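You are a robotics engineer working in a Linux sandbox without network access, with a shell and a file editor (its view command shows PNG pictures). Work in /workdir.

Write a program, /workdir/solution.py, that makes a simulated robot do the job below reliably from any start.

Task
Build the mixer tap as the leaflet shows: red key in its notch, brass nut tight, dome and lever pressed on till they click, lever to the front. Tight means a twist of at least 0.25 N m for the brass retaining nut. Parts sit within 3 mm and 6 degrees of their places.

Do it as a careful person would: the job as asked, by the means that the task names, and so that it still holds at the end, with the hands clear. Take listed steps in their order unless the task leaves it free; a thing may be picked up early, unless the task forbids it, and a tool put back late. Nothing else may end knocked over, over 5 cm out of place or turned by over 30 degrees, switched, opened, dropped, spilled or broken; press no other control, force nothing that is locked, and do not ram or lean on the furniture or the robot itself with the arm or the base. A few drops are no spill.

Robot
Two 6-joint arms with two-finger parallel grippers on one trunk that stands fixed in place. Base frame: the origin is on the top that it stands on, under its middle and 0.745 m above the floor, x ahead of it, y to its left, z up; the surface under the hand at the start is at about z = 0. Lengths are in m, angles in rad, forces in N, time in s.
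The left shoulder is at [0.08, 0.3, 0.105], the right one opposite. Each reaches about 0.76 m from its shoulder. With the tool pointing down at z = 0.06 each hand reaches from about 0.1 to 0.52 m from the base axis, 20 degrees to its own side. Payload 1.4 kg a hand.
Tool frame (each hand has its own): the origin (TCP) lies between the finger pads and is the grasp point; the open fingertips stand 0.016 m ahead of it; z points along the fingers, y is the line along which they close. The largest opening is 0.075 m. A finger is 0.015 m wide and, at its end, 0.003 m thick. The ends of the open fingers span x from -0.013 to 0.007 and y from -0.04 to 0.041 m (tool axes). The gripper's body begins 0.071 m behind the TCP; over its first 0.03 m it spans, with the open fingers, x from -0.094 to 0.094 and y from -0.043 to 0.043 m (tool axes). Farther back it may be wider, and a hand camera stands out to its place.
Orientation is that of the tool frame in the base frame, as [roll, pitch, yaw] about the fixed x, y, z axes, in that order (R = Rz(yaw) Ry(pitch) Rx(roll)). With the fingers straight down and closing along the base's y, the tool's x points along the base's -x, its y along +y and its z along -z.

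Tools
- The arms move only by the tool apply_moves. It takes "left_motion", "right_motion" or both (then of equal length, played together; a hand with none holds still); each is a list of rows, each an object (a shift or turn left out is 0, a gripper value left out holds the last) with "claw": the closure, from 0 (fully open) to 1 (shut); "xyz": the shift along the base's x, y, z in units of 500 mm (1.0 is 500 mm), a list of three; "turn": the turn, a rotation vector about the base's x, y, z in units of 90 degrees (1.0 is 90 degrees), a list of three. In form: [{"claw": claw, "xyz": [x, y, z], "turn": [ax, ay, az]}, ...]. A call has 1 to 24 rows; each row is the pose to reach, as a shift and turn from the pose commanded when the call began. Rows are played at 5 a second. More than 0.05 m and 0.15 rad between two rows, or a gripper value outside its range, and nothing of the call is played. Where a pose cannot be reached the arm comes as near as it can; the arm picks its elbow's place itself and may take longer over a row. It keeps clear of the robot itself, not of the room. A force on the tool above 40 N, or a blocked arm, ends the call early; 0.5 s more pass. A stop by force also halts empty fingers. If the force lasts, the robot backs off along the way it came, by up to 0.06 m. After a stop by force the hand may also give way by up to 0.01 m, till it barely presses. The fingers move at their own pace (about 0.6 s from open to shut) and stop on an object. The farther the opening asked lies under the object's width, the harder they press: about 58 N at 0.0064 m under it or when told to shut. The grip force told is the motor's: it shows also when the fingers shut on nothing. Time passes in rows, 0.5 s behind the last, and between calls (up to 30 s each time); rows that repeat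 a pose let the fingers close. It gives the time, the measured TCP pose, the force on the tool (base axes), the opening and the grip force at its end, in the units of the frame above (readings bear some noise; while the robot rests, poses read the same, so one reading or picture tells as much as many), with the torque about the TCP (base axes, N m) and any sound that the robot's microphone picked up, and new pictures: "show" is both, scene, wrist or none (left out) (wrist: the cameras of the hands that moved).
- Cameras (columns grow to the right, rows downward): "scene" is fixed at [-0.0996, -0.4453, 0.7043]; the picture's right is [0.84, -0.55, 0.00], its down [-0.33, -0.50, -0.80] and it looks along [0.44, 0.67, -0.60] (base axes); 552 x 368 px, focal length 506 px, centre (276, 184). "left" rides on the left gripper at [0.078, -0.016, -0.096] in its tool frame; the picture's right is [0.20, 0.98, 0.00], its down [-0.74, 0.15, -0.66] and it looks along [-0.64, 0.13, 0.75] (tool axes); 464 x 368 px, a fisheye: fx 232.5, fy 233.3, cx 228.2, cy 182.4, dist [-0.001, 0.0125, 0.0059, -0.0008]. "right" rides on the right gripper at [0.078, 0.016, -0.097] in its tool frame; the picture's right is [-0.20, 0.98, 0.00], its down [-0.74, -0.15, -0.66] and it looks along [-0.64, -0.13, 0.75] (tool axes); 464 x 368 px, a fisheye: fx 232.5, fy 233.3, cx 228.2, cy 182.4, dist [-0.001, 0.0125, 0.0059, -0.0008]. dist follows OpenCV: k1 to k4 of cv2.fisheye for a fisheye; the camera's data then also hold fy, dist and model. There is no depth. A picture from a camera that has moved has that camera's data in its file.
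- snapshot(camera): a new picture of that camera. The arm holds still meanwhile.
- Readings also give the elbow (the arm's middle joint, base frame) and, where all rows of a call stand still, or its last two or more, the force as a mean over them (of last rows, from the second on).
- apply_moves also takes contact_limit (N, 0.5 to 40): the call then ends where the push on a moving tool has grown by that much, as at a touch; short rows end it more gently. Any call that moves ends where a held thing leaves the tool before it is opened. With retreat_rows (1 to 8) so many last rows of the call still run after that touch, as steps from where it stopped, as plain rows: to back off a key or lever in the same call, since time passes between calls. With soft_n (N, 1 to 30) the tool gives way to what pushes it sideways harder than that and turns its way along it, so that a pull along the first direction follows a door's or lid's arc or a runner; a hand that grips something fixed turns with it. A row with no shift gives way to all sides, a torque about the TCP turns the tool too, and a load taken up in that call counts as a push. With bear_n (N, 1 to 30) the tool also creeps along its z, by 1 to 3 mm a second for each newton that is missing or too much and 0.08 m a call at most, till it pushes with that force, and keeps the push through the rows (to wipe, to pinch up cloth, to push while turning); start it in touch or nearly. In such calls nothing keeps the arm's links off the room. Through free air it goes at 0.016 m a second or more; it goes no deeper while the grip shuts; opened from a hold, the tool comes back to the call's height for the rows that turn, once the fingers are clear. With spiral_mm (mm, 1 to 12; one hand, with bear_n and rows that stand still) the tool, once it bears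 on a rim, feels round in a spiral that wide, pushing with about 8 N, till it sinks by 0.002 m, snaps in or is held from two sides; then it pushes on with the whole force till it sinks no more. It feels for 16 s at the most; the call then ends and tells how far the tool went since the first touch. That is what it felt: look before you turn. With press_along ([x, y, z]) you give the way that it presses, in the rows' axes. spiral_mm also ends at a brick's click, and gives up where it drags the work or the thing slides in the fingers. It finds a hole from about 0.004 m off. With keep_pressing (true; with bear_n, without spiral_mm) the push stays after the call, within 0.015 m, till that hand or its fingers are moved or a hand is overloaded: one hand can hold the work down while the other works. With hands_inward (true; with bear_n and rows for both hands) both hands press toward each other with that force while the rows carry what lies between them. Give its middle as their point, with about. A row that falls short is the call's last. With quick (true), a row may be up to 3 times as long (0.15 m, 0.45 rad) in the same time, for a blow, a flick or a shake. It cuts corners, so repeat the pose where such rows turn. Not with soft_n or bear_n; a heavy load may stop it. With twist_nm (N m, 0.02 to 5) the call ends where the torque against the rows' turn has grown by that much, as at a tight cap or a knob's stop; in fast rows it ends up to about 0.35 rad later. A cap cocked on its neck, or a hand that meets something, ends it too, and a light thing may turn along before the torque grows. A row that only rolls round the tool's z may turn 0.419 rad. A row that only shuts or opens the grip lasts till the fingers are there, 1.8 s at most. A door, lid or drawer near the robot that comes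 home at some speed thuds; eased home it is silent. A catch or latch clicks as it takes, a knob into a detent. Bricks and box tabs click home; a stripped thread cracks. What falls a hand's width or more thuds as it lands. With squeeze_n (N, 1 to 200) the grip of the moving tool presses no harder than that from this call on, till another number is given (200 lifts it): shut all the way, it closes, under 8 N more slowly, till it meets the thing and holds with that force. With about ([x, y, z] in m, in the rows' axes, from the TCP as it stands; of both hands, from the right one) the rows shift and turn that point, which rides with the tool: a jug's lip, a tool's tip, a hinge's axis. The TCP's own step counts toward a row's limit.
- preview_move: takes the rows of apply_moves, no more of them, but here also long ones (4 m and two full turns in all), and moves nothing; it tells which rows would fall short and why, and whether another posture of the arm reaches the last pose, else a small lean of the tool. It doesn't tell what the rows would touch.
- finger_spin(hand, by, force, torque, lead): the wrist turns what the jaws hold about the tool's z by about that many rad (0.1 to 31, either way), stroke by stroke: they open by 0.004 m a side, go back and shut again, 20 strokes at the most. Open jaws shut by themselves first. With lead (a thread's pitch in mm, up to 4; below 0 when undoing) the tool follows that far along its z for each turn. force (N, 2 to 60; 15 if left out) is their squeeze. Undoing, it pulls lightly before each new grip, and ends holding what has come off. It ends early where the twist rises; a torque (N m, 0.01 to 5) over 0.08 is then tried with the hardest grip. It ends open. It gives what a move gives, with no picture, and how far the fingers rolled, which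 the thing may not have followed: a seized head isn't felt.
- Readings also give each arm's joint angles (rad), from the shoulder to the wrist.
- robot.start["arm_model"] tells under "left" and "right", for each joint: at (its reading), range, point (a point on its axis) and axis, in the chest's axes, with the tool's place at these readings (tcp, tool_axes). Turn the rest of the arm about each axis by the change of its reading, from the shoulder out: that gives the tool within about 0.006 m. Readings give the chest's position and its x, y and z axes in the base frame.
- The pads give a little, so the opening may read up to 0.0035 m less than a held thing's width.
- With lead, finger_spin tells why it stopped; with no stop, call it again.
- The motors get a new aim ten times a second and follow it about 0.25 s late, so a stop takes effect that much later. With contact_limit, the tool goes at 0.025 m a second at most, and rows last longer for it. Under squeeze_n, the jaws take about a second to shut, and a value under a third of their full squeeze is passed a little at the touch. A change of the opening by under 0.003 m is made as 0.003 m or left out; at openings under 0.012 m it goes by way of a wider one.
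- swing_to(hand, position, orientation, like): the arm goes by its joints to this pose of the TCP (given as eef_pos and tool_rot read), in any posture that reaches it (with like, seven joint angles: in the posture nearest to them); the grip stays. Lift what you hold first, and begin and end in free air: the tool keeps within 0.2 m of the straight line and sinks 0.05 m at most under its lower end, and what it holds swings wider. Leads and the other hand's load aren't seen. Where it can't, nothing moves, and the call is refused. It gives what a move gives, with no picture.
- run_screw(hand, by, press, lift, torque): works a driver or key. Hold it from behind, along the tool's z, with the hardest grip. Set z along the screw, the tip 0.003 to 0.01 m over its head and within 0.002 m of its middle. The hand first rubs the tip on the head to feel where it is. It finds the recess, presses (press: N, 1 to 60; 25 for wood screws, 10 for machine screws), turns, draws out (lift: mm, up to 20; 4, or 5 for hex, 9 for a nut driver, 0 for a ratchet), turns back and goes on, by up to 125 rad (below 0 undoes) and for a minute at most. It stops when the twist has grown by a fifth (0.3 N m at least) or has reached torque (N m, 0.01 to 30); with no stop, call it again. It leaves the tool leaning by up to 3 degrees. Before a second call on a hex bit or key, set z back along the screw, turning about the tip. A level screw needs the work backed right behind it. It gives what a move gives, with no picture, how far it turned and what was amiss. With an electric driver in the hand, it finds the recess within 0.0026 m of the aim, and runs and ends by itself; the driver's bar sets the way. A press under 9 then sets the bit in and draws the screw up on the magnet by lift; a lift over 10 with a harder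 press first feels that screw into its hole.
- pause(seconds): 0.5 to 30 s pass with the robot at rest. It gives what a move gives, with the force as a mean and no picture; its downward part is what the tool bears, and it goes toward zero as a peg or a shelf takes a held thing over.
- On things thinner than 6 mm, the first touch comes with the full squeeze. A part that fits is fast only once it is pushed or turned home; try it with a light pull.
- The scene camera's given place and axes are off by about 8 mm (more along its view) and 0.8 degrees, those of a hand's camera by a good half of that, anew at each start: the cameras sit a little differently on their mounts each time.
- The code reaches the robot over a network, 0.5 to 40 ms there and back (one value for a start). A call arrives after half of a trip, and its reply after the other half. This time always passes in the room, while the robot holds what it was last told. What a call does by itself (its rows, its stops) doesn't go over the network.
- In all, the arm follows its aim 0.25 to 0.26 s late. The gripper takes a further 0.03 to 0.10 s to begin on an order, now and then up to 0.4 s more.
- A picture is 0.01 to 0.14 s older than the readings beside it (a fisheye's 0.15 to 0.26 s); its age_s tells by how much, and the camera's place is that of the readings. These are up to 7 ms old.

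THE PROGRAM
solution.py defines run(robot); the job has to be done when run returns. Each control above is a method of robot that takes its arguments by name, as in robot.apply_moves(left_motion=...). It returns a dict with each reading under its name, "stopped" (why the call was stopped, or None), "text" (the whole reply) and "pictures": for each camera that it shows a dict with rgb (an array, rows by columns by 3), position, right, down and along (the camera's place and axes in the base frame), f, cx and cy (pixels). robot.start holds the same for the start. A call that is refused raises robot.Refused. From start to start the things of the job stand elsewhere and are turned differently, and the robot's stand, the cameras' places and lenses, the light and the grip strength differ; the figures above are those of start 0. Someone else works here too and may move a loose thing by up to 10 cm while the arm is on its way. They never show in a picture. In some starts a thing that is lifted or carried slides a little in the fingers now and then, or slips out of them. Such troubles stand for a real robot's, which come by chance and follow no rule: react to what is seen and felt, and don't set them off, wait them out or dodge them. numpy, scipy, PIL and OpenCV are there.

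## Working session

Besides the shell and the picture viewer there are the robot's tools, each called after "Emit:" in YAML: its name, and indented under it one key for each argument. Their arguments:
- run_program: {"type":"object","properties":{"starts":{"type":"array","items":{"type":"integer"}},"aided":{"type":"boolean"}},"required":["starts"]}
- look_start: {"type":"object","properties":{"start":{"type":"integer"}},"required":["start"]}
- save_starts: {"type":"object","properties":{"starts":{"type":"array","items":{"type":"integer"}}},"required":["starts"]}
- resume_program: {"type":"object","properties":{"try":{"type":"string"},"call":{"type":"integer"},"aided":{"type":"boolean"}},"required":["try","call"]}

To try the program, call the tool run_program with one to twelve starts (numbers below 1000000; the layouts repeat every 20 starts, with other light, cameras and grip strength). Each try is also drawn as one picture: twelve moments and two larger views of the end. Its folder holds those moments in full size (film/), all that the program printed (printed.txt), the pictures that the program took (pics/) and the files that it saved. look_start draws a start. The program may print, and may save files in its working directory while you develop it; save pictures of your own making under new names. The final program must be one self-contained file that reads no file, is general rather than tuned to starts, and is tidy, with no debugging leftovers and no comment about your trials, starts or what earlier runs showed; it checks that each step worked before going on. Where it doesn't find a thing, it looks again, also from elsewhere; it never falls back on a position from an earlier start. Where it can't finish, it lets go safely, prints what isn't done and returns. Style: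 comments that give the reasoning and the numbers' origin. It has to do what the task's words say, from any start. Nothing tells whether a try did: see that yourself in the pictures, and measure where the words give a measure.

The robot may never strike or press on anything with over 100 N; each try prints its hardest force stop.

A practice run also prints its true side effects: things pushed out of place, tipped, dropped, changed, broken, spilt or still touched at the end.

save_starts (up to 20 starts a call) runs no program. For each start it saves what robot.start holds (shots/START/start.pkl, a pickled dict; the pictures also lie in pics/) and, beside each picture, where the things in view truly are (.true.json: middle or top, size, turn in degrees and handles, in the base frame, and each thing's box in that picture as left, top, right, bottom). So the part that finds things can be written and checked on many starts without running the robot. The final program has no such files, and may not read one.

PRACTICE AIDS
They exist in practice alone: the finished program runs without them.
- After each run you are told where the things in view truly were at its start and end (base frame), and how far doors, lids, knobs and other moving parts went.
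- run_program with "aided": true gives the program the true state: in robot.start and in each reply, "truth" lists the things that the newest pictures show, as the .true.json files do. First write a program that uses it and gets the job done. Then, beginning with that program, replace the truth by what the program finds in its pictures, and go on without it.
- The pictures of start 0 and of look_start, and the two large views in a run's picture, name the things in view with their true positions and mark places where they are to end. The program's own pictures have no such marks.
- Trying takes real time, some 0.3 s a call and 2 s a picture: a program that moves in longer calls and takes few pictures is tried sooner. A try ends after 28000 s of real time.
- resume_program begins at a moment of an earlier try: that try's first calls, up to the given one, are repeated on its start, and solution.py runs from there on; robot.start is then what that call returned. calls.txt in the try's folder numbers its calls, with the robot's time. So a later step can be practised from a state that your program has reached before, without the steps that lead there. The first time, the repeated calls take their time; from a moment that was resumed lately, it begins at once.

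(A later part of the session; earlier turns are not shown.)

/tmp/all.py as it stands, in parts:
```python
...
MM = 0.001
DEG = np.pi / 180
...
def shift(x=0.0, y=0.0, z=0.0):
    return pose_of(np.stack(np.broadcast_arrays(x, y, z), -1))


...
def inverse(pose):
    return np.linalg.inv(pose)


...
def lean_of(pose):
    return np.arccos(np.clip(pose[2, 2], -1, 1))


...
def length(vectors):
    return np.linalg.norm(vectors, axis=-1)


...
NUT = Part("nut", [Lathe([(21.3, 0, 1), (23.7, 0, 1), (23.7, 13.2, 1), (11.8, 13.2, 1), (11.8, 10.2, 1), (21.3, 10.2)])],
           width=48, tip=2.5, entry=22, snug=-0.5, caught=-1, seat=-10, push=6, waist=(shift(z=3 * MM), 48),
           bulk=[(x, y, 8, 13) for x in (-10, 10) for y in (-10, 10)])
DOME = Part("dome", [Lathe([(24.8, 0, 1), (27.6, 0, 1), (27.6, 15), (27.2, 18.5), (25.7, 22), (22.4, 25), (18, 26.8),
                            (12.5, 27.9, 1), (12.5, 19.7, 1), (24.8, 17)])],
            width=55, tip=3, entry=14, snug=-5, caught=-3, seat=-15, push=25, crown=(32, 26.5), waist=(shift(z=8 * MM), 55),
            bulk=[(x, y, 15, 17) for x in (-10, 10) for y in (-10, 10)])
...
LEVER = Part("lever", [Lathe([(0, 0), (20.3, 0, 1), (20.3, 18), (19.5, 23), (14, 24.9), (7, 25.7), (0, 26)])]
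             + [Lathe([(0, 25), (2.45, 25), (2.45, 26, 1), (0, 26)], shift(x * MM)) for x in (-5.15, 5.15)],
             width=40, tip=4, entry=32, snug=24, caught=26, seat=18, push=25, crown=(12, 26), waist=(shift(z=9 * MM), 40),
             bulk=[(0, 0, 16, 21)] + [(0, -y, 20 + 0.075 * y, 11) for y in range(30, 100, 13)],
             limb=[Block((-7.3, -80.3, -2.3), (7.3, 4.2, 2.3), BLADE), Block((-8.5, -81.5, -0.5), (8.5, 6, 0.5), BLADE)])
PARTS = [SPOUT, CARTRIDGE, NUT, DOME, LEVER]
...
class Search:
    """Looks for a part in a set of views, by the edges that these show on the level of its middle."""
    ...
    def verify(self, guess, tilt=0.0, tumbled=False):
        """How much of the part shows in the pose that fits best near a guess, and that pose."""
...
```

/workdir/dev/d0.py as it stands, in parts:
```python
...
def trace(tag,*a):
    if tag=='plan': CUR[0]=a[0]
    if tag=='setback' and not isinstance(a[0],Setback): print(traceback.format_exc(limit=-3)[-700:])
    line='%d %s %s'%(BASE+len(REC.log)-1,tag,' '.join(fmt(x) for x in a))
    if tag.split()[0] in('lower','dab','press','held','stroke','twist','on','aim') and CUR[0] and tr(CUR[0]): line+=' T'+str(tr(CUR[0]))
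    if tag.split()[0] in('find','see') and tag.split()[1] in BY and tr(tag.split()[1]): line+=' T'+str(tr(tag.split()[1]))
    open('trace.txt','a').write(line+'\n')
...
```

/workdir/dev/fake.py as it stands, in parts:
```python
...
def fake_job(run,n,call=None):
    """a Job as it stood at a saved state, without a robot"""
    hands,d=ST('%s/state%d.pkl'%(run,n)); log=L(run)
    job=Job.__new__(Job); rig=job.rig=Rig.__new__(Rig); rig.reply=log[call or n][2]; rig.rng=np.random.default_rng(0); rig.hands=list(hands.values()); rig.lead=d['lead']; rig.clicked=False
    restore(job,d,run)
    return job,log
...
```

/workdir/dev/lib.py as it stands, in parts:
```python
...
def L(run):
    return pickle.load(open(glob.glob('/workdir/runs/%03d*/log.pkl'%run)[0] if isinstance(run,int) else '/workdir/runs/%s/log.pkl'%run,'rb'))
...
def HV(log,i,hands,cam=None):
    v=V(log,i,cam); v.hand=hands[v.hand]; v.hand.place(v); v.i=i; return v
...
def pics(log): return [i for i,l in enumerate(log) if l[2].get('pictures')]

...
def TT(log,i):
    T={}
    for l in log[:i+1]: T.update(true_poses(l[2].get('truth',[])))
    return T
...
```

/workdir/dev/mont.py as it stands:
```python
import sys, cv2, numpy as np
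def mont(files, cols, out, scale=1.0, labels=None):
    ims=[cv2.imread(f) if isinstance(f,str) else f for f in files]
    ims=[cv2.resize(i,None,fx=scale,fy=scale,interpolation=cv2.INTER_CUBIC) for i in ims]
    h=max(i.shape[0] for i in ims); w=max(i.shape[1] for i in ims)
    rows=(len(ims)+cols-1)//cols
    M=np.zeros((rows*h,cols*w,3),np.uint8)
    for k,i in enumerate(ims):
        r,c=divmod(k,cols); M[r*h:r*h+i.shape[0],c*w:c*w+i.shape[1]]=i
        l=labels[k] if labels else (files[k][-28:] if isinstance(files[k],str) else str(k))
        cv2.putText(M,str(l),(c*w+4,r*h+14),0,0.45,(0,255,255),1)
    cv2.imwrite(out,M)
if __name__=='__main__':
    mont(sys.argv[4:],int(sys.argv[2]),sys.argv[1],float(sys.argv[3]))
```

```bash
cd /workdir && sed -n 331,700p src/90_job.py
```

```text
            """The tool at the nut, so far into a stroke."""
            height = np.clip(THREAD_START - PITCH * self.turned / (2 * np.pi), NUT.seat, THREAD_START)
            return bench.tap @ fingers_at(height + NUT.tip + lift, first - angle, lean)

        def angle_now():
            now = inverse(bench.tap) @ rig.tool(hand)
            return wrap(first - span / 2 - np.arctan2(-now[0, 1], now[1, 1])) + span / 2

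        def swing(angle, lift=0.0, **options):
            angles = np.linspace(angle_now(), angle, int(abs(angle - angle_now()) / 0.13) + 2)[1:]
            return rig.follow(hand, tool(angles, lift), **options)

        def grip_at(angle):
            rig.jaws(hand, NUT.gape)
            swing(angle)
            rig.settle(hand, tool(angle), within=1.5 * MM)
            # With this squeeze the pads slip at about 0.6 N m, which spares the thread.
            if abs(rig.jaws(hand, 0, squeeze=45) - NUT.width) > 3 * MM:
                raise Setback("the jaws shut to %.0f mm on the nut" % (rig.opening(hand) / MM))

        def tighten():
            """Twist harder and harder. True once the nut stands up to it."""
            start, felt = angle_now(), [0.0]
            while len(felt) < 14 and angle_now() - start < 25 * DEG and felt[-1] < TIGHT:
                rig.bear(hand, tool(angle_now() + DEG), bench.tap[:3, 3], torque=-min(0.15 * len(felt), TIGHT) * UP)
                rig.move(hand, [{}] * 3)
                felt.append(rig.torque(hand)[2])
            trace("twist", np.round(felt, 2), np.degrees(angle_now() - start))
            self.turned += angle_now() - start
            rig.ease(hand)
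            return np.sort(felt)[-2:].mean() > TIGHT - 0.1 or max(felt) >= TIGHT

        rig.jaws(hand, NUT.gape)
        self.go_to(hand, tool(span / 2, 0.04))
        for doubt, lift in ((3 * MM, 0.015), (1.5 * MM, 0)):
            self.see_tap(rig.look(hand), doubt)
            rig.settle(hand, tool(span / 2, lift), within=1.5 * MM)
        tight, most = False, self.turned + 6 * 2 * np.pi
        while not tight and self.turned < most:
            grip_at(0)
            try:
                free = swing(span, -MM, twist_nm=0.3)
            finally:
                self.turned += angle_now()
            trace("stroke", np.degrees(self.turned), rig.force(hand), rig.torque(hand))
            if not free or self.turned > 4.3 * 2 * np.pi:
                grip_at(span / 3)
                tight = tighten()
        # Tight long before the thread's end means that it is cocked: back it off again.
        cocked = tight and self.turned < 3 * 2 * np.pi
        while cocked and self.turned > -span / 2:
            grip_at(span)
            swing(0)
            self.turned -= span
        rig.jaws(hand, NUT.gape)
        swing(span / 2)
        rise(rig, hand, 0.04)
        if cocked or not tight:
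            self.turned, self.stuck = 0.0, NUT
            raise Setback("the nut binds on its thread" if cocked else "the nut turns without getting tight")
        bench.fitted[NUT] = seat_of(NUT)
        if self.inspect(NUT, hand) > NUT.seat + 3 * MM:
            raise Setback("the nut is tight, but not down")

    def swivel(self, goal=0.0):
        """Measure the spout's yaw from above its tube, and lead it round till that is the goal."""
        rig, bench = self.rig, self.bench
        for _ in range(6):
            yaw = yaw_of(bench.fitted[SPOUT])
            # Shorter ways cost more, but may be easier to reach.
            ends = yaw + np.clip(wrap(goal - yaw), -SWIVELS, SWIVELS)
            hand, way, k = self.best_reach(lambda hand: [
                swivel_costs(hand, bench, np.linspace(yaw, end, 4)) + 4 * abs(wrap(goal - end)) for end in ends])
            end = ends[way]

            def tool(angle, lift=0.0):
                return bench.tap @ shift(z=SPOUT.seat + lift) @ turn(2, angle) @ tube_grasps()[0][k]

            rig.jaws(hand, TUBE_GAPE)
            self.go_to(hand, tool(yaw, LIFT))
            yaw = self.spout_yaw(hand)
            if abs(wrap(goal - yaw)) > STRAIGHT:
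                rig.glide(hand, tool(yaw, LIFT / 2))
                rig.settle(hand, tool(yaw), within=2 * MM)
                # A light grip centres the tube and lets it slide.
                rig.jaws(hand, 0, squeeze=8)
                rig.follow(hand, tool(yaw + np.linspace(0, wrap(end - yaw), int(abs(wrap(end - yaw)) / 0.06) + 2)[1:]))
                rig.settle(hand, tool(end), within=MM)
                bench.fitted[SPOUT] = seat_of(SPOUT, end)
                rig.jaws(hand, TUBE_GAPE)
                rise(rig, hand, LIFT)
                yaw = self.spout_yaw(hand)
            if abs(wrap(goal - yaw)) < 1.5 * STRAIGHT:
                return
        raise Setback("the spout does not stay where it is turned to")

    def spout_yaw(self, hand):
        """Measure the fitted spout's yaw; it may have swung far from where it was."""
        bench, view = self.bench, self.rig.look(hand)
        self.see_tap(view, 2 * MM, [(SPOUT.shape, bench.tap @ bench.fitted[SPOUT])], but=SPOUT)
        pose, support = fit_spout(bench, [view])
        trace("spout yaw", np.degrees(yaw_of(pose)), support)
        if support < SEEN:
            raise Setback("the spout does not show where it was")
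        bench.fitted[SPOUT] = pose
        return yaw_of(pose)

    # ------------------------------------------------------------ the leaflet's steps

    def make_room(self):
        """Move aside the parts that could hardly be taken once the spout's tube hangs over them."""
        hands, bench = self.rig.hands, self.bench
        later = bench.with_spout(0.0)
        for part in PARTS[1:]:
            if self.grip is None and part not in bench.lost:
                picks = pick_costs(hands, bench, part)
                if pick_costs(hands, later, part).min() > picks.min() + 4:
                    move = relay(hands, later, part, best_few(hands, grasps(part), picks))
                    trace("plan", part.name, "aside", move.cost)
                    if move.hand is not None:
                        self.take(part, move)
            if self.grip is not None:
                self.set_down(later)

    def clear_way_to(self, part):
        """Swivel the spout aside if a part that is wanted has got under its tube all the same."""
        bench, now = self.bench, yaw_of(self.bench.fitted[SPOUT])
        turns = np.array([0, -40, 40, -80, 80]) * DEG
        costs = [access_cost(self.rig.hands, bench.with_spout(now + angle), part) for angle in turns]
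        best = np.argmin(costs + (turns != 0) * (8 + np.abs(turns) + swivel_room(bench, now, now + turns)))
        if best:
            self.swivel(now + turns[best])

    def pick_up(self, part, detour):
        """Take a loose part. True if that is with the grasp that is to put it on the tap."""
        hands, bench = self.rig.hands, self.bench
        if part in bench.lost:
            raise Setback("the %s cannot be made out" % part.name)
        if part is not SPOUT:
            self.clear_way_to(part)
        fallen = has_fallen(hands, bench, part)
        move = plan_rescue(hands, bench, part) if fallen else plan(hands, bench, part, detour)
        trace("plan", part.name, move.hand.side, move.cost, np.degrees(np.arccos(-move.grasp[2, 2])), move.place is None, fallen)
        self.take(part, move, by_waist=fallen)
        return move.place is None

    def fetch(self, part):
        """Get a part into a hand that can put it on the tap. Returns its yaw there."""
        bench = self.bench
        for detour in (4, 8, 30, 30, 30):
            direct = self.grip is not None or self.pick_up(part, detour)
            # After two setbacks with one grip, a fresh one is taken.
            sound = self.grip.known and self.grip.setbacks < 2
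            if sound and self.grip.by_waist:
                mark("waist", self)
                self.hand_over()
            elif sound and direct and part not in bench.dropped:
                costs, yaws = fitting_costs(self.grip.hand, bench, part, turn(2, COMPASS) @ inverse(self.grip.held))
                if np.isfinite(costs[0]):
                    return yaws[0]
            self.set_down()
            if part in bench.dropped:
                self.look_again()
        raise Setback("no hand can bring the %s to the tap" % part.name)

    def make_fast(self, part):
        """Get a part that is on the tap home. The spout's own weight does that."""
        rig = self.rig
        if part is NUT:
            return self.screw_down()
        if part is CARTRIDGE:
            home = part.seat + 2.5 * MM
            fast = self.bench.fitted[part][2, 3] < home or self.press_from_above(part) < home
        elif part is not SPOUT and not rig.clicked:
            self.press_from_above(part)
            fast = rig.clicked
        else:
            fast = True
        if not fast:
            self.stuck = part
            raise Setback("the %s does not go home" % part.name)

    def fit(self, part):
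        """Get a part from where it is onto its seat, and make it fast."""
        bench = self.bench
        if part in self.done:
            return
        if self.stuck is part and part in bench.fitted:
            bench.loose[part] = bench.forget(part)
        if part not in bench.fitted:
            yaw = self.fetch(part)
            self.stuck = None
            mark("taken", self, yaw)
            self.put_on(yaw)
        self.make_fast(part)
        self.book(part)

    def book(self, part):
        """Count a part as done."""
        if part is not SPOUT:
            self.bench.forget(part)
            self.bench.fitted[part] = seat_of(part)
        self.done.append(part)
        self.rig.clicked, self.grip, self.stuck = False, None, None

    def turn_to_front(self):
        if abs(yaw_of(self.bench.fitted[SPOUT])) > 3 * DEG:
            self.swivel()

    def stand_clear(self):
        for hand in self.free_hands():
            retire(self.rig, hand, self.obstacles())

    # ------------------------------------------------------------ after a setback

    def draw_back(self):
        """Take the load off the arms and raise them, with the part if a hand still has it."""
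        rig, bench, grip = self.rig, self.bench, self.grip
        # Whatever went wrong after a click, that part is home.
        if rig.clicked and NUT in self.done and LEVER not in self.done:
            self.book(PARTS[len(self.done)])
        elif grip is not None and not grip.holds():
            bench.loose[grip.part], self.grip = grip.pose(), None
            bench.dropped.add(grip.part)
        for hand in rig.hands:
            rig.ease(hand)
            if hand not in self.free_hands():
                above = bench.tap[2, 3] + grip.part.entry + HOVER - grip.pose()[2, 3]
                grip.setbacks += 1
                rise(rig, hand, max(above, 0.005), step=0.006)
            elif rig.tool(hand)[2, 3] < 0.215:
                if rig.opening(hand) > 5 * MM:
                    rig.jaws(hand, rig.opening(hand) + 0.015)
                rise(rig, hand, 0.215 - rig.tool(hand)[2, 3])

    def look_again(self):
        """Find everything anew that is not in a hand."""
        rig, bench = self.rig, self.bench
        if bench.tap is None:
            return self.begin()
        views = [] if self.grip is None else [rig.look(self.grip.hand)]
        views += survey(rig, self.free_hands(), self.obstacles() + UNKNOWN)
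        self.locate(views)
        mark("located", self)
        if SPOUT in self.done:
            pose, support = fit_spout(bench, best_views(views, bench.tap[:3, 3])[:3])
            if support > SEEN:
                bench.fitted[SPOUT] = pose

    def insist(self, step, *what):
        """Do a step, and after a setback look again and try anew."""
        for tries_left in range(TRIES - 1, -1, -1):
            try:
                if tries_left < TRIES - 1:
                    self.draw_back()
                    self.look_again()
                return step(*what)
            except MISHAPS as why:
                print("Setback: %s" % why)
                trace("setback", why)
                if not tries_left:
                    raise

    def give_up(self):
        """Put down what is held and take the hands away, as far as that can be done."""
        for step in (self.draw_back, lambda: self.grip and self.set_down(), self.stand_clear):
            try:
                step()
            except MISHAPS as why:
                print("While giving up: %s" % why)


TRIES = 8


def run(robot):
    job = Job(robot)
    try:
        job.insist(lambda: job.bench.tap is not None or job.begin())
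        job.insist(job.make_room)
        for part in PARTS:
            job.insist(job.fit, part)
            mark("fitted", job, part)
            if part is SPOUT:
                job.insist(job.turn_to_front)
        # The work on the tap may have nudged the spout.
        job.insist(job.swivel)
        job.insist(job.stand_clear)
        print("The tap is built.")
    except MISHAPS:
        job.give_up()
        print("Not done: %s." % (", ".join(part.name for part in PARTS if part not in job.done) or "turning the spout to the front"))
```

```bash
cd /workdir && cat dev/rec.py dev/d0.py dev/full.py dev/drops.py; cat dev/fake.py; cat dev/tplan.py; cat dev/tresc.py; ls; ls runs 2>/dev/null | tail -30
```

```text
import pickle, time, traceback
class Rec:
    def __init__(s, robot):
        s.r = robot; s.start = robot.start; s.Refused = robot.Refused; s.log = [('start', {}, robot.start)]
    def __getattr__(s, name):
        f = getattr(s.r, name)
        def g(**kw):
            r = f(**kw); s.log.append((name, kw, r))
            t = r.get('text', '')
            if (r.get('stopped') and 'torque' not in r['stopped']) or 'out of reach' in t or r.get('heard'):
                line='%d !! %s %s %s' % (BASE+len(s.log) - 1, (r.get('stopped') or '')[:90], r.get('heard') or '', [l[-70:] for l in t.split('\n') if 'out of reach' in l] or '')
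                open('trace.txt','a').write(line+'\n')
            return r
        return g
    def save(s): pickle.dump(s.log, open('log.pkl', 'wb'))
np.set_printoptions(precision=4, suppress=True, linewidth=170)
_inner = globals().get('run')
def run(robot):
    global REC
    rec = REC = Rec(robot); t0=time.time()
    try: (globals().get('dev') or _inner)(rec)
    except Setback as e: print('SETBACK',e)
    except Exception: print(traceback.format_exc(limit=-3)[-900:])
    finally: rec.save(); print('real %.0f s'%(time.time()-t0))
NAMES={'granite offcut with the tap body':'tap','swivel spout':'spout','tap cartridge':'cartridge','brass retaining nut':'nut','chrome dome':'dome','tap lever':'lever','tap kit board':'board','mixer tap leaflet':'leaflet'}
def true_poses(things):
    o={}
    for t in things:
        n=NAMES.get(t['name']); c=np.array(t['centre']); Y=turn(2,t['yaw']*DEG)
        if n=='tap': o[n]=shift(c[0],c[1],t['foot_top_z'][1])@Y@shift(y=0.0453)
        elif n=='spout': o[n]=shift(*c)@Y@turn(0,t['tilt']*DEG)@shift(0,0.081,-0.0455)
        elif n=='board': o[n]=shift(c[0],c[1],0.009)@Y@turn(2,np.pi/2)
        elif n=='leaflet': o[n]=shift(c[0],c[1],0)@Y
        elif n: o[n]=shift(*c)@Y@shift(0,{'lever':.0405,'cartridge':.0015}.get(n,0),-{'lever':.0158,'cartridge':.0337,'nut':.007,'dome':.0142}[n])
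    return o
BY={p.name:p for p in PARTS}
def truth(robot):
    T={}
    for l in robot.log: T.update(true_poses(l[2].get('truth',[])))
    return T
def mm(g): return (np.asarray(g)*np.repeat([1000,57.3],3)[:len(g)]).round(1)
def tr(name):
    for l in REC.log[::-1]:
        for t in l[2].get('truth',[]):
            if NAMES.get(t['name'])==name: return (t['centre'],t['yaw'],t['tilt'],t['foot_top_z'][0])
def fmt(a):
    if isinstance(a,np.ndarray): return ' '.join('%g'%v for v in (mm(a) if a.shape==(6,) else a.round(2))).join('[]')
    return '%.2f'%a if isinstance(a,float) else str(a)
CUR=[None]; OUT=[]
def trace(tag,*a):
    if tag=='plan': CUR[0]=a[0]
    if tag=='setback' and not isinstance(a[0],Setback): print(traceback.format_exc(limit=-3)[-700:])
    line='%d %s %s'%(BASE+len(REC.log)-1,tag,' '.join(fmt(x) for x in a))
    if tag.split()[0] in('lower','dab','press','held','stroke','twist','on','aim') and CUR[0] and tr(CUR[0]): line+=' T'+str(tr(CUR[0]))
    if tag.split()[0] in('find','see') and tag.split()[1] in BY and tr(tag.split()[1]): line+=' T'+str(tr(tag.split()[1]))
    open('trace.txt','a').write(line+'\n')
BASE=0
def mark(tag,job,*more):
    """state for resuming"""
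    import os
    n=BASE+len(REC.log)-1; g=job.grip; b=job.bench
    more=[m.name if isinstance(m,Part) else m for m in more]
    if b.first_views and not os.path.exists('first.pkl'):
        pickle.dump(([dict(v.__dict__,hand=v.hand.side,tones=None) for v in b.first_views],[([p.name for p in PARTS if p.shape is s][0],v) for s,v in b.first_places]),open('first.pkl','wb'))
    pickle.dump(dict(hands=[h.__dict__ for h in job.rig.hands],lead=job.rig.lead,board=b.board,tap=b.tap,loose={p.name:v for p,v in b.loose.items()},fitted={p.name:v for p,v in b.fitted.items()},
       grip=g and (g.hand.side,g.part.name,g.held,g.by_waist),origin=g and g.origin,dropped=[p.name for p in b.dropped],lost=[p.name for p in b.lost],done=[p.name for p in job.done],turned=job.turned,more=more,tag=tag),open('state%d.pkl'%n,'wb'))
    open('trace.txt','a').write('%d STATE %s\n'%(n,tag))
def restore(job,d,run):
    import os
    rig=job.rig; b=job.bench=Bench(); b.board=d['board']; b.tap=d['tap']; b.loose={BY[k]:v for k,v in d['loose'].items()}; b.fitted={BY[k]:v for k,v in d['fitted'].items()}
    job.done=[BY[k] for k in d['done']]; job.turned=d['turned']; job.stuck=None; b.lost={BY[k] for k in d.get('lost',[])}; b.dropped={BY[k] for k in d.get('dropped',[])}
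    g=d['grip']; job.grip=g and Grip(rig,rig.hands[g[0]=='right'],BY[g[1]],*g[2:])
    if g: job.grip.origin=d.get('origin')
    f='/workdir/runs/%s/first.pkl'%run
    if os.path.exists(f):
        vs,ps=pickle.load(open(f,'rb')); b.first_places=[(BY[k].shape,v) for k,v in ps]
        for x in vs:
            v=View.__new__(View); v.__dict__.update(x); v.hand=rig.hands[x['hand']=='right']; b.first_views.append(v)
def load_state(robot,run,n):
    global BASE; BASE=n
    d=pickle.load(open('/workdir/runs/%s/state%d.pkl'%(run,n),'rb'))
    job=Job.__new__(Job); rig=job.rig=Rig.__new__(Rig); rig.robot=robot; rig.reply=robot.start; rig.rng=np.random.default_rng(0); rig.hands=[]; rig.lead=d['lead']; rig.clicked=False
    for hd in d['hands']:
        h=Hand.__new__(Hand); h.__dict__.update(hd); rig.hands.append(h)
    restore(job,d,run); CUR[0]=d['grip'] and d['grip'][1]
    return job,d['more']

ODDS={SPOUT:0.5,CARTRIDGE:0.75,NUT:0.35,DOME:0.5,LEVER:0.4}
def arm_drop(job,rng):
    rig=job.rig; real=rig.move
    def move(hand,rows,**o):
        if job.grip is None or job.grip.hand is not hand or len(rows)<4 or 'claw' in rows[0]: return real(hand,rows,**o)
        rig.move=real
        k=int(rng.integers(1,len(rows))); rows=[dict(r) for r in rows[:k+4]]
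        rows[k]['claw']=float(1-(job.grip.part.width+0.007)/OPEN)
        real(hand,rows,**o); trace('DROP',job.grip.part.name,k,len(rows))
        raise Setback('dropped on purpose')
    rig.move=move
def dev(robot):
    real_take=Job.take; st={}
    def take(job,part,move,by_waist=False):
        real_take(job,part,move,by_waist)
        if not st:
            st['rng']=np.random.default_rng(int(abs(job.bench.tap[0,3])*1e6)); st['todo']=[p for p in PARTS if st['rng'].random()<ODDS[p]]
            print('to drop',[p.name for p in st['todo']])
        if part in st['todo']: st['todo'].remove(part); arm_drop(job,st['rng'])
    Job.take=take
    _inner(robot)
_s=open('/workdir/dev/d0.py').read(); exec(_s[_s.index('def restore('):_s.index('def load_state(')])
def fake_job(run,n,call=None):
    """a Job as it stood at a saved state, without a robot"""
    hands,d=ST('%s/state%d.pkl'%(run,n)); log=L(run)
    job=Job.__new__(Job); rig=job.rig=Rig.__new__(Rig); rig.reply=log[call or n][2]; rig.rng=np.random.default_rng(0); rig.hands=list(hands.values()); rig.lead=d['lead']; rig.clicked=False
    restore(job,d,run)
    return job,log
def trace(*a): pass
def mark(*a): pass
exec(open('/workdir/dev/lib.py').read())
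for s in map(int,sys.argv[1:]):
    hands,b=HB(s); t=time.time(); line='%2d '%s
    later=b.with_spout(0.0)
    for part in PARTS[1:]:
        picks=pick_costs(hands,b,part)
        if pick_costs(hands,later,part).min()>picks.min()+4:
            m=relay(hands,later,part,best_few(hands,grasps(part),picks))
            line+='%s aside %.1f; '%(part.name[:3],m.cost)
            if m.hand: b.loose[part]=m.place
    for part in PARTS:
        line+=part.name[:3]
        try:
            for detour in (4,8,30,30):
                m=plan(hands,b,part,detour)
                e=m.hand.joints_to_reach(b.loose[part]@m.grasp)[2]
                line+=' %s%.1f(l%.0f e%.1f)'%(m.hand.side[0],m.cost,np.degrees(np.arccos(-m.grasp[2,2])),e)
                if m.place is None: break
                b.loose[part]=m.place; line+='>'
        except Setback as e: line+=' FAIL'
        del b.loose[part]; b.fitted[part]=seat_of(part); line+=' | '
    print(line,'%.0fs'%(time.time()-t),flush=True)
exec(open('/workdir/dev/lib.py').read()); exec(open('/workdir/dev/falldata.py').read())
P={**pickle.load(open('/workdir/dev/cache/fallen0.pkl','rb')),**pickle.load(open('/workdir/dev/cache/fallen1.pkl','rb'))}
for name,pn in sorted(FALLS,key=lambda d:d[1])[int(sys.argv[1])::2]:
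    if name not in P or lean_of(P[name])<5*DEG: continue
    hands,bench,views,before,old,t=fall(name); part=BY[pn]; hands=[hands['left'],hands['right']]; bench.loose[part]=P[name]
    t0=time.time(); f=has_fallen(hands,bench,part)
    try:
        m=plan_rescue(hands,bench,part) if f else plan(hands,bench,part,4); r='%s %.1f'%(m.hand.side,m.cost)
        if f: r+=' lean %.0f pick %.1f'%(np.degrees(np.arccos(-(P[name]@m.grasp)[2,2])),m.cost-meeting(hands,m.hand,bench,part,m.grasp).cost)
    except Setback as e: r=str(e)+' min %.1f'%waist_costs(hands,bench,part).min()
    print('%-9s %-16s lean %3d at %s fallen %d %s (%.0f s)'%(pn,name,np.degrees(lean_of(P[name])),t['centre'],f,r,time.time()-t0),flush=True)
__pycache__
build.sh
dev
pics
runs
shots
solution.py
src
start0
tr.sh
viz
029_start16
029_start17
029_start2
029_start4
029_start7
030_start2
031_start20
031_start21
031_start22
031_start23
031_start24
031_start25
031_start26
031_start27
031_start28
031_start29
031_start30
031_start31
032_start32
032_start33
032_start34
032_start35
032_start36
032_start37
032_start38
032_start39
032_start40
032_start41
032_start42
032_start43
```

```bash
cd /workdir && cat dev/lib.py dev/score.py dev/ed.py tr.sh; df -h . | tail -1
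```

```text
import glob,pickle,json,sys,time
sys.path.insert(0,'/workdir/dev')
from mont import mont
for _f in sorted(glob.glob('/workdir/src/*.py')): exec(compile(open(_f).read(),_f,'exec'))
np.set_printoptions(precision=4,suppress=True,linewidth=170)
def L(run):
    return pickle.load(open(glob.glob('/workdir/runs/%03d*/log.pkl'%run)[0] if isinstance(run,int) else '/workdir/runs/%s/log.pkl'%run,'rb'))
def state(log,i):
    while 'left_eef_pos' not in log[i][2]: i-=1
    return log[i][2]
def read_pose(r,h): return pose_of(r[h+'_eef_pos'],Rotation.from_euler('xyz',r[h+'_tool_rot']).as_matrix())
def V(log,i,cam=None):
    d=log[i][2]['pictures']; cam=cam or list(d)[0]; v=View(d[cam])
    if cam!='scene':
        s=state(log,i); v.hand=cam; v.reading=read_pose(s,cam); v.tool=v.reading; v.opening=s[cam+'_gripper_width']; v.mount=inverse(v.reading)@v.pose
    return v
def gam(im,g=0.7): return (255*(im/255.)**g).astype(np.uint8)
def draw(v,pts=(),centre=None,half=None,out=400,g=0.7,rot=None):
    """pts: list of Nx3 base-frame arrays; upright crop about centre (+-half m) or the whole picture"""
    cols=[(0,255,0),(0,0,255),(255,128,0),(0,255,255),(255,0,255)]
    if centre is None:
        s=out/368; im=cv2.resize(gam(v.rgb[...,::-1],g),None,fx=s,fy=s,interpolation=cv2.INTER_CUBIC); f=lambda P:(v.project(P)+.5)*s-.5
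    else:
        T=np.array(centre,float); a=unit(T-v.eye); r=unit(np.cross(a,UP)); d=np.cross(a,r); res=2*half/out; D=length(T-v.eye)
        x,y=np.meshgrid((np.arange(out)-out/2)*res,(np.arange(out)-out/2)*res)
        im=gam(sample(v.rgb,v.project(T+x[...,None]*r+y[...,None]*d),cv2.INTER_CUBIC)[...,::-1],g).copy()
        f=lambda P:np.c_[(P-v.eye)@r,(P-v.eye)@d]/((P-v.eye)@a)[:,None]*D/res+out/2
    for k,P in enumerate(pts):
        if len(P):
            for u in f(np.asarray(P)):
                if np.abs(u).max()<5000: cv2.circle(im,(int(u[0]*16),int(u[1]*16)),12,cols[k%5],-1,cv2.LINE_AA,4)
    if centre is None and v.hand and rot is not False: im=cv2.rotate(im,cv2.ROTATE_180)
    return im
def outline(v,shape,pose,px=4,hiding=()):
    back=inverse(pose); e=carry(back,v.eye)
    return carry(pose,seen_contours(shape,e,px*length(e)/v.focal[0],[(o,back@p) for o,p in hiding])[0])
def start(s): return [('start',{},pickle.load(open('/workdir/shots/%d/start.pkl'%s,'rb')))]
def HV(log,i,hands,cam=None):
    v=V(log,i,cam); v.hand=hands[v.hand]; v.hand.place(v); v.i=i; return v
def calib(log,idx,st=None):
    hands={h:Hand(h,st or log[0][2]) for h in('left','right')}
    views=[HV(log,i,hands,h) for i in idx for h in (log[i][2].get('pictures') or {}) if h!='scene']
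    q=[hd.find_mount([v for v in views if v.hand is hd][:6]) for hd in hands.values()]
    return hands,views,q,calibrate(list(hands.values()),views)
NAMES={'granite offcut with the tap body':'tap','swivel spout':'spout','tap cartridge':'cartridge','brass retaining nut':'nut','chrome dome':'dome','tap lever':'lever','tap kit board':'board','mixer tap leaflet':'leaflet'}
def true_poses(things):
    o={}
    for t in things:
        n=NAMES.get(t['name']); c=np.array(t['centre']); Y=turn(2,t['yaw']*DEG)
        if n=='tap': o[n]=shift(c[0],c[1],t['foot_top_z'][1])@Y@shift(y=0.0453)
        elif n=='spout': o[n]=shift(*c)@Y@turn(0,t['tilt']*DEG)@shift(0,0.081,-0.0455)
        elif n=='board': o[n]=shift(c[0],c[1],0.009)@Y@turn(2,np.pi/2)
        elif n=='leaflet': o[n]=shift(c[0],c[1],0)@Y
        elif n: o[n]=shift(*c)@Y@shift(0,{'lever':.0405,'cartridge':.0015}.get(n,0),-{'lever':.0158,'cartridge':.0337,'nut':.007,'dome':.0142}[n])
    return o
def S(s):
    log=pickle.load(open(glob.glob('/workdir/runs/00[789]_start%d/log.pkl'%s)[0],'rb'))
    T={}
    for l in log: T.update(true_poses(l[2].get('truth',[])))
    return log,T
def SC(s,fresh=False):
    """calibrated survey of start s (cached poses)"""
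    import os
    log,T=S(s); idx=[i for i,l in enumerate(log) if l[2].get('pictures')]; f='/workdir/dev/cache/s%d.pkl'%s
    if fresh or not os.path.exists(f):
        hands,views,q,n=calib(log,idx); os.makedirs('/workdir/dev/cache',exist_ok=True)
        pickle.dump(({k:h.__dict__ for k,h in hands.items()},[v.pose for v in views],q,n),open(f,'wb'))
    hd,poses,q,n=pickle.load(open(f,'rb'))
    hands={k:Hand(k,log[0][2]) for k in hd}
    for k in hd: hands[k].__dict__.update(hd[k])
    views=[HV(log,i,hands,h) for i in idx for h in log[i][2]['pictures'] if h!='scene']
    for v,p in zip(views,poses): v.pose=p; v.tool=p@inverse(v.hand.mount)
    return hands,views,T,(q,n)
def ST(f):
    d=pickle.load(open('/workdir/runs/'+f,'rb')); hands={}
    for hd in d['hands']:
        h=Hand.__new__(Hand); h.__dict__.update(hd); hands[h.side]=h
    return hands,d
def mm(g): return (np.asarray(g)*np.repeat([1000,57.3],3)[:len(g)]).round(1)
def pics(log): return [i for i,l in enumerate(log) if l[2].get('pictures')]

BY={p.name:p for p in PARTS}
def bench_of(T):
    b=Bench(); b.board=T['board']; b.tap=T['tap']; b.loose={P:T[P.name] for P in PARTS}; return b
def HB(s):
    log,T=S(s); hd=pickle.load(open('/workdir/dev/cache/s%d.pkl'%s,'rb'))[0]
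    hands=[Hand(k,log[0][2]) for k in('left','right')]
    for h in hands: h.__dict__.update(hd[h.side])
    return hands,bench_of(T)
def R(run):
    """log, hands and the latest state of a run"""
    log=L(run); fs=sorted(glob.glob('/workdir/runs/%s/state*.pkl'%run),key=lambda f:int(f.split('state')[-1][:-4]))
    return log,ST(fs[0].split('runs/')[1])[0]
def TT(log,i):
    T={}
    for l in log[:i+1]: T.update(true_poses(l[2].get('truth',[])))
    return T
def RS(run):
    """calibrated first survey of a full run (cached)"""
    import os
    log=L(run); idx=pics(log)[:13]; f='/workdir/dev/cache/%s.pkl'%run
    if not os.path.exists(f):
        hands={h:Hand(h,log[0][2]) for h in('left','right')}
        views=[HV(log,i,hands,h) for i in idx for h in log[i][2]['pictures'] if h!='scene']
        q=[hd.find_mount([v for v in views if v.hand is hd]) for hd in hands.values()]; n=calibrate(list(hands.values()),views)
        pickle.dump(({k:h.__dict__ for k,h in hands.items()},[v.pose for v in views],q,n),open(f,'wb'))
    hd,poses,q,n=pickle.load(open(f,'rb'))
    hands={k:Hand(k,log[0][2]) for k in hd}
    for k in hd: hands[k].__dict__.update(hd[k])
    views=[HV(log,i,hands,h) for i in idx for h in log[i][2]['pictures'] if h!='scene']
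    for v,p in zip(views,poses): v.pose=p; v.tool=p@inverse(v.hand.mount)
    return hands,views,TT(log,idx[-1]),(q,n)
def SS_(s): return SC(int(s)) if str(s).isdigit() else RS(s)
"""final truth of a run: yaws relative to the slab, offsets from the ideal places"""
exec(open('/workdir/dev/lib.py').read())
for run in sorted(glob.glob('/workdir/runs/%s_start*'%sys.argv[1]),key=lambda r:int(r.split('start')[-1])):
    run=run.split('/')[-1]; log=L(run); T={}; T0={}
    for l in log:
        for t in l[2].get('truth',[]): T[NAMES.get(t['name'])]=t; T0.setdefault(NAMES.get(t['name']),t)
    if 'tap' not in T: print(run,'no truth'); continue
    y=T['tap']['yaw']; w=lambda a:(a+180)%360-180
    print('%-14s calls %4d'%(run,len(log)),' '.join('%s z%.0f y%+.0f t%d |'%(n[:3],T[n]['centre'][2]*1000,w(T[n]['yaw']-y)*(n in('spout','cartridge','lever')),T[n]['tilt']) for n in('spout','cartridge','nut','dome','lever')),
      'slab moved %.0f mm %.0f deg'%(length(np.subtract(T['tap']['centre'],T0['tap']['centre']))*1000,w(y-T0['tap']['yaw'])),open('/workdir/runs/%s/printed.txt'%run).read().count('Setback'))
def edit(path,*pairs):
    p='/workdir/src/'+path; s=open(p).read()
    for a,b in zip(pairs[::2],pairs[1::2]):
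        assert s.count(a)==1,(path,s.count(a),a)
        s=s.replace(a,b)
    open(p,'w').write(s)
def between(path,a,b,new):
    """replace from the start of a up to (not including) b"""
    p='/workdir/src/'+path; s=open(p).read()
    assert s.count(a)==1,(path,s.count(a),a)
    i=s.index(a); j=len(s) if b is None else s.index(b,i)
    open(p,'w').write(s[:i]+new+s[j:])
#!/bin/bash
# tr.sh RUN_startS [from] [to] : compact trace
awk -v a=${2:-0} -v b=${3:-99999} '$1>=a && $1<=b' runs/$1/trace.txt | cut -c1-150 | awk '{k=$2; if((k=="lower"||k=="press"||k=="stroke")&&k==p){n++; last=$0; next} if(n>0){print last}; n=0; if(k!="STATE")print; p=k}'
/dev/vda        252G  6.8G   75G   9% /
```

```bash
cd /workdir && cp -r src dev/src_032 && cat > /tmp/snd.py <<'E'
import glob,pickle,collections
C=collections.Counter()
for f in sorted(glob.glob('/workdir/runs/0[23]*/trace.txt')):
    out=[]
    for l in open(f):
        if ' !! ' in l and any(k in l for k in('snap','pop','click','thud','crack','clunk','clat')): out.append(l.strip()[:6].strip()+':'+l.strip().split('!!')[1].strip()[-60:])
    if out: print(f.split('/')[-2],out)
E
python3 /tmp/snd.py | cut -c1-260; python3 - <<'E'
import pickle
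log=pickle.load(open('/workdir/runs/032_start39/log.pkl','rb'))
for i,l in enumerate(log):
    if l[2].get('heard'): print(i,repr(l[2]['heard']),[x for x in l[2]['text'].split('\n') if 'heard' in x])
E
```

```text
023_start0 ['387 !!:snap']
023_start2 ['361 !!:snap', '450 !!:snap']
026_start10 ['426 !!:snap', '471 !!:snap']
026_start13 ['345 !!:snap', '398 !!:snap']
026_start18 ['114 !!:eld thing left the tool; the commanded pose is now the  thud']
026_start4 ['377 !!:snap', '438 !!:snap']
027_start1 ['373 !!:snap', '456 !!:snap']
027_start11 ['386 !!:snap', '430 !!:snap']
027_start12 ['396 !!:snap', '471 !!:snap']
027_start18 ['474 !!:snap', '536 !!:snap']
027_start3 ['459 !!:snap', '506 !!:snap']
027_start5 ['375 !!:snap', '455 !!:snap']
027_start9 ['397 !!:snap', '465 !!:snap']
028_start18 ['537 !!:snap']
029_start0 ['57 !!:eld thing left the tool; the commanded pose is now the  thud', '107 !!:thud', '156 !!:thud']
029_start10 ['102 !!:thud', '152 !!:thud']
029_start13 ['49 !!:thud', '150 !!:thud, thud', '196 !!:thud', '244 !!:thud']
029_start14 ['58 !!:thud', '105 !!:thud', '153 !!:thud', '197 !!:thud']
029_start15 ['93 !!:thud', '139 !!:thud', '183 !!:thud']
029_start16 ['47 !!:thud', '189 !!:thud', '241 !!:thud']
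029_start17 ['178 !!:thud', '223 !!:thud']
029_start2 ['125 !!:thud', '231 !!:thud']
029_start4 ['43 !!:thud', '137 !!:thud', '231 !!:thud']
031_start21 ['360 !!:snap', '431 !!:snap']
031_start22 ['369 !!:snap', '387 !!:pop', '389 !!:snap', '395 !!:pop', '396 !!:snap', '440 !!:snap']
031_start23 ['387 !!:snap', '437 !!:snap', '448 !!:pop', '450 !!:snap']
031_start24 ['523 !!:snap', '591 !!:snap']
031_start25 ['232 !!:held thing left the tool; the commanded pose is now the thud', '448 !!:snap', '522 !!:snap']
031_start26 ['308 !!:eld thing left the tool; the commanded pose is now the  thud', '595 !!:snap', '642 !!:snap']
031_start28 ['422 !!:snap', '509 !!:snap']
031_start29 ['336 !!:snap', '486 !!:snap']
031_start30 ['375 !!:snap', '418 !!:snap']
031_start31 ['382 !!:snap', '432 !!:snap']
032_start33 ['49 !!:thud', '306 !!:thud']
032_start34 ['315 !!:thud']
032_start35 ['275 !!:thud']
032_start36 ['512 !!:snap', '590 !!:thud']
032_start37 ['178 !!:thud', '720 !!:snap', '864 !!:snap']
032_start38 ['167 !!:thud', '288 !!:held thing left the tool; the commanded pose is now the thud', '566 !!:thud', '935 !!:thud', '1161 !:snap', '1206 !:snap']
032_start39 ['482 !!:snap', '491 !!:pop', '495 !!:snap']
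032_start40 ['264 !!:thud', '606 !!:thud', '706 !!:snap', '918 !!:snap']
032_start41 ['231 !!:thud']
032_start42 ['145 !!:thud']
032_start43 ['494 !!:snap']
482 'snap' ['heard: snap']
491 'pop' ['heard: pop']
495 'snap' ['heard: snap']
```

```bash
cd /workdir && cat > dev/tontap.py <<'E'
exec(open('/workdir/dev/lib.py').read()); exec(open('/workdir/dev/fake.py').read())
for run in ['032_start%d'%s for s in (36,37,38,39,40,43)][int(sys.argv[1])::2]:
    ns=[int(l.split()[0]) for l in open('/workdir/runs/%s/trace.txt'%run) if 'STATE located' in l]
    log=L(run); last=None; seen={}
    for n in ns:
        job,_=fake_job(run,n); b=job.bench; k=len(job.done)
        if k<2: continue
        seen[k]=seen.get(k,0)+1
        if seen[k]>2: continue
        hands={h.side:h for h in job.rig.hands}
        idx=[i for i in pics(log) if i<=n][-16:]
        views=[HV(log,i,hands) for i in idx if log[i][2][list(log[i][2]['pictures'])[0]+'_eef_pos'][2]>0.17 and log[i][2][list(log[i][2]['pictures'])[0]+'_gripper_width']>0.07]
        T=TT(log,n)
        for part,true in ((PARTS[k-1],True),(PARTS[k],False)) if k<5 else ((PARTS[k-1],True),):
            if part not in (NUT,DOME,LEVER): continue
            bb=copy.copy(b); bb.fitted={p:v for p,v in b.fitted.items() if p is not part and (p in job.done)}
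            s=Search(bb,views,part)
            r=[s.verify(bb.tap@shift(z=h),tilt) for tilt in (DEG,6*DEG) for h in np.arange(part.seat,part.entry+7*MM,7*MM)]
            sup,p=max(r,key=lambda e:e[0]); 
            print(run,n,part.name,'true' if true else 'FALSE','%.2f'%sup,'z %.1f'%((inverse(bb.tap)@p)[2,3]*1000),'lean %.0f'%np.degrees(lean_of(p)),'truth dist %.0f'%(length(T[part.name][:2,3]-bb.tap[:2,3])*1000),len(views),flush=True)
E
(OMP_NUM_THREADS=1 python3 dev/tontap.py 0 > /tmp/o0 2>&1 & OMP_NUM_THREADS=1 python3 dev/tontap.py 1 > /tmp/o1 2>&1; wait); cat /tmp/o0 /tmp/o1 | sort -k3,4
```

```text
032_start37 674 dome FALSE 0.41 z -14.3 lean 9 truth dist 290 12
032_start38 1064 dome FALSE 0.39 z -11.8 lean 6 truth dist 213 12
032_start38 975 dome FALSE 0.40 z -11.5 lean 5 truth dist 394 10
032_start39 363 dome FALSE 0.41 z -11.6 lean 5 truth dist 262 11
032_start39 434 dome FALSE 0.34 z -12.5 lean 8 truth dist 262 13
032_start40 653 dome FALSE 0.35 z -14.4 lean 3 truth dist 366 12
032_start36 578 dome true 0.50 z -14.5 lean 3 truth dist 1 12
032_start36 649 dome true 0.53 z -15.1 lean 4 truth dist 2 13
032_start37 797 dome true 0.52 z -11.0 lean 2 truth dist 1 13
032_start40 781 dome true 0.43 z -9.5 lean 3 truth dist 3 13
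032_start40 876 dome true 0.48 z -13.6 lean 0 truth dist 3 12
032_start43 533 dome true 0.54 z -13.8 lean 3 truth dist 2 7
032_start43 553 dome true 0.56 z -14.5 lean 2 truth dist 2 12
032_start36 578 lever FALSE 0.26 z 23.6 lean 6 truth dist 210 12
032_start36 649 lever FALSE 0.25 z 13.5 lean 0 truth dist 105 13
032_start37 797 lever FALSE 0.25 z 24.5 lean 2 truth dist 229 13
032_start40 781 lever FALSE 0.17 z 10.8 lean 1 truth dist 348 13
032_start40 876 lever FALSE 0.18 z 15.3 lean 1 truth dist 307 12
032_start43 533 lever FALSE 0.28 z 14.2 lean 15 truth dist 2 7
032_start43 553 lever FALSE 0.33 z 17.0 lean 12 truth dist 11 12
032_start39 557 lever true 0.24 z 36.3 lean 9 truth dist 195 16
032_start36 335 nut FALSE 0.41 z -11.5 lean 0 truth dist 228 12
032_start37 220 nut FALSE 0.43 z -12.9 lean 9 truth dist 74 14
032_start37 265 nut FALSE 0.42 z -16.4 lean 1 truth dist 74 13
032_start37 674 nut true 0.60 z -9.7 lean 3 truth dist 2 12
032_start38 1064 nut true 0.61 z -8.9 lean 1 truth dist 2 12
032_start38 975 nut true 0.65 z -10.7 lean 0 truth dist 2 10
032_start39 363 nut true 0.69 z -8.9 lean 0 truth dist 1 11
032_start39 434 nut true 0.64 z -9.6 lean 1 truth dist 2 13
032_start40 653 nut true 0.54 z -9.4 lean 1 truth dist 3 12
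```

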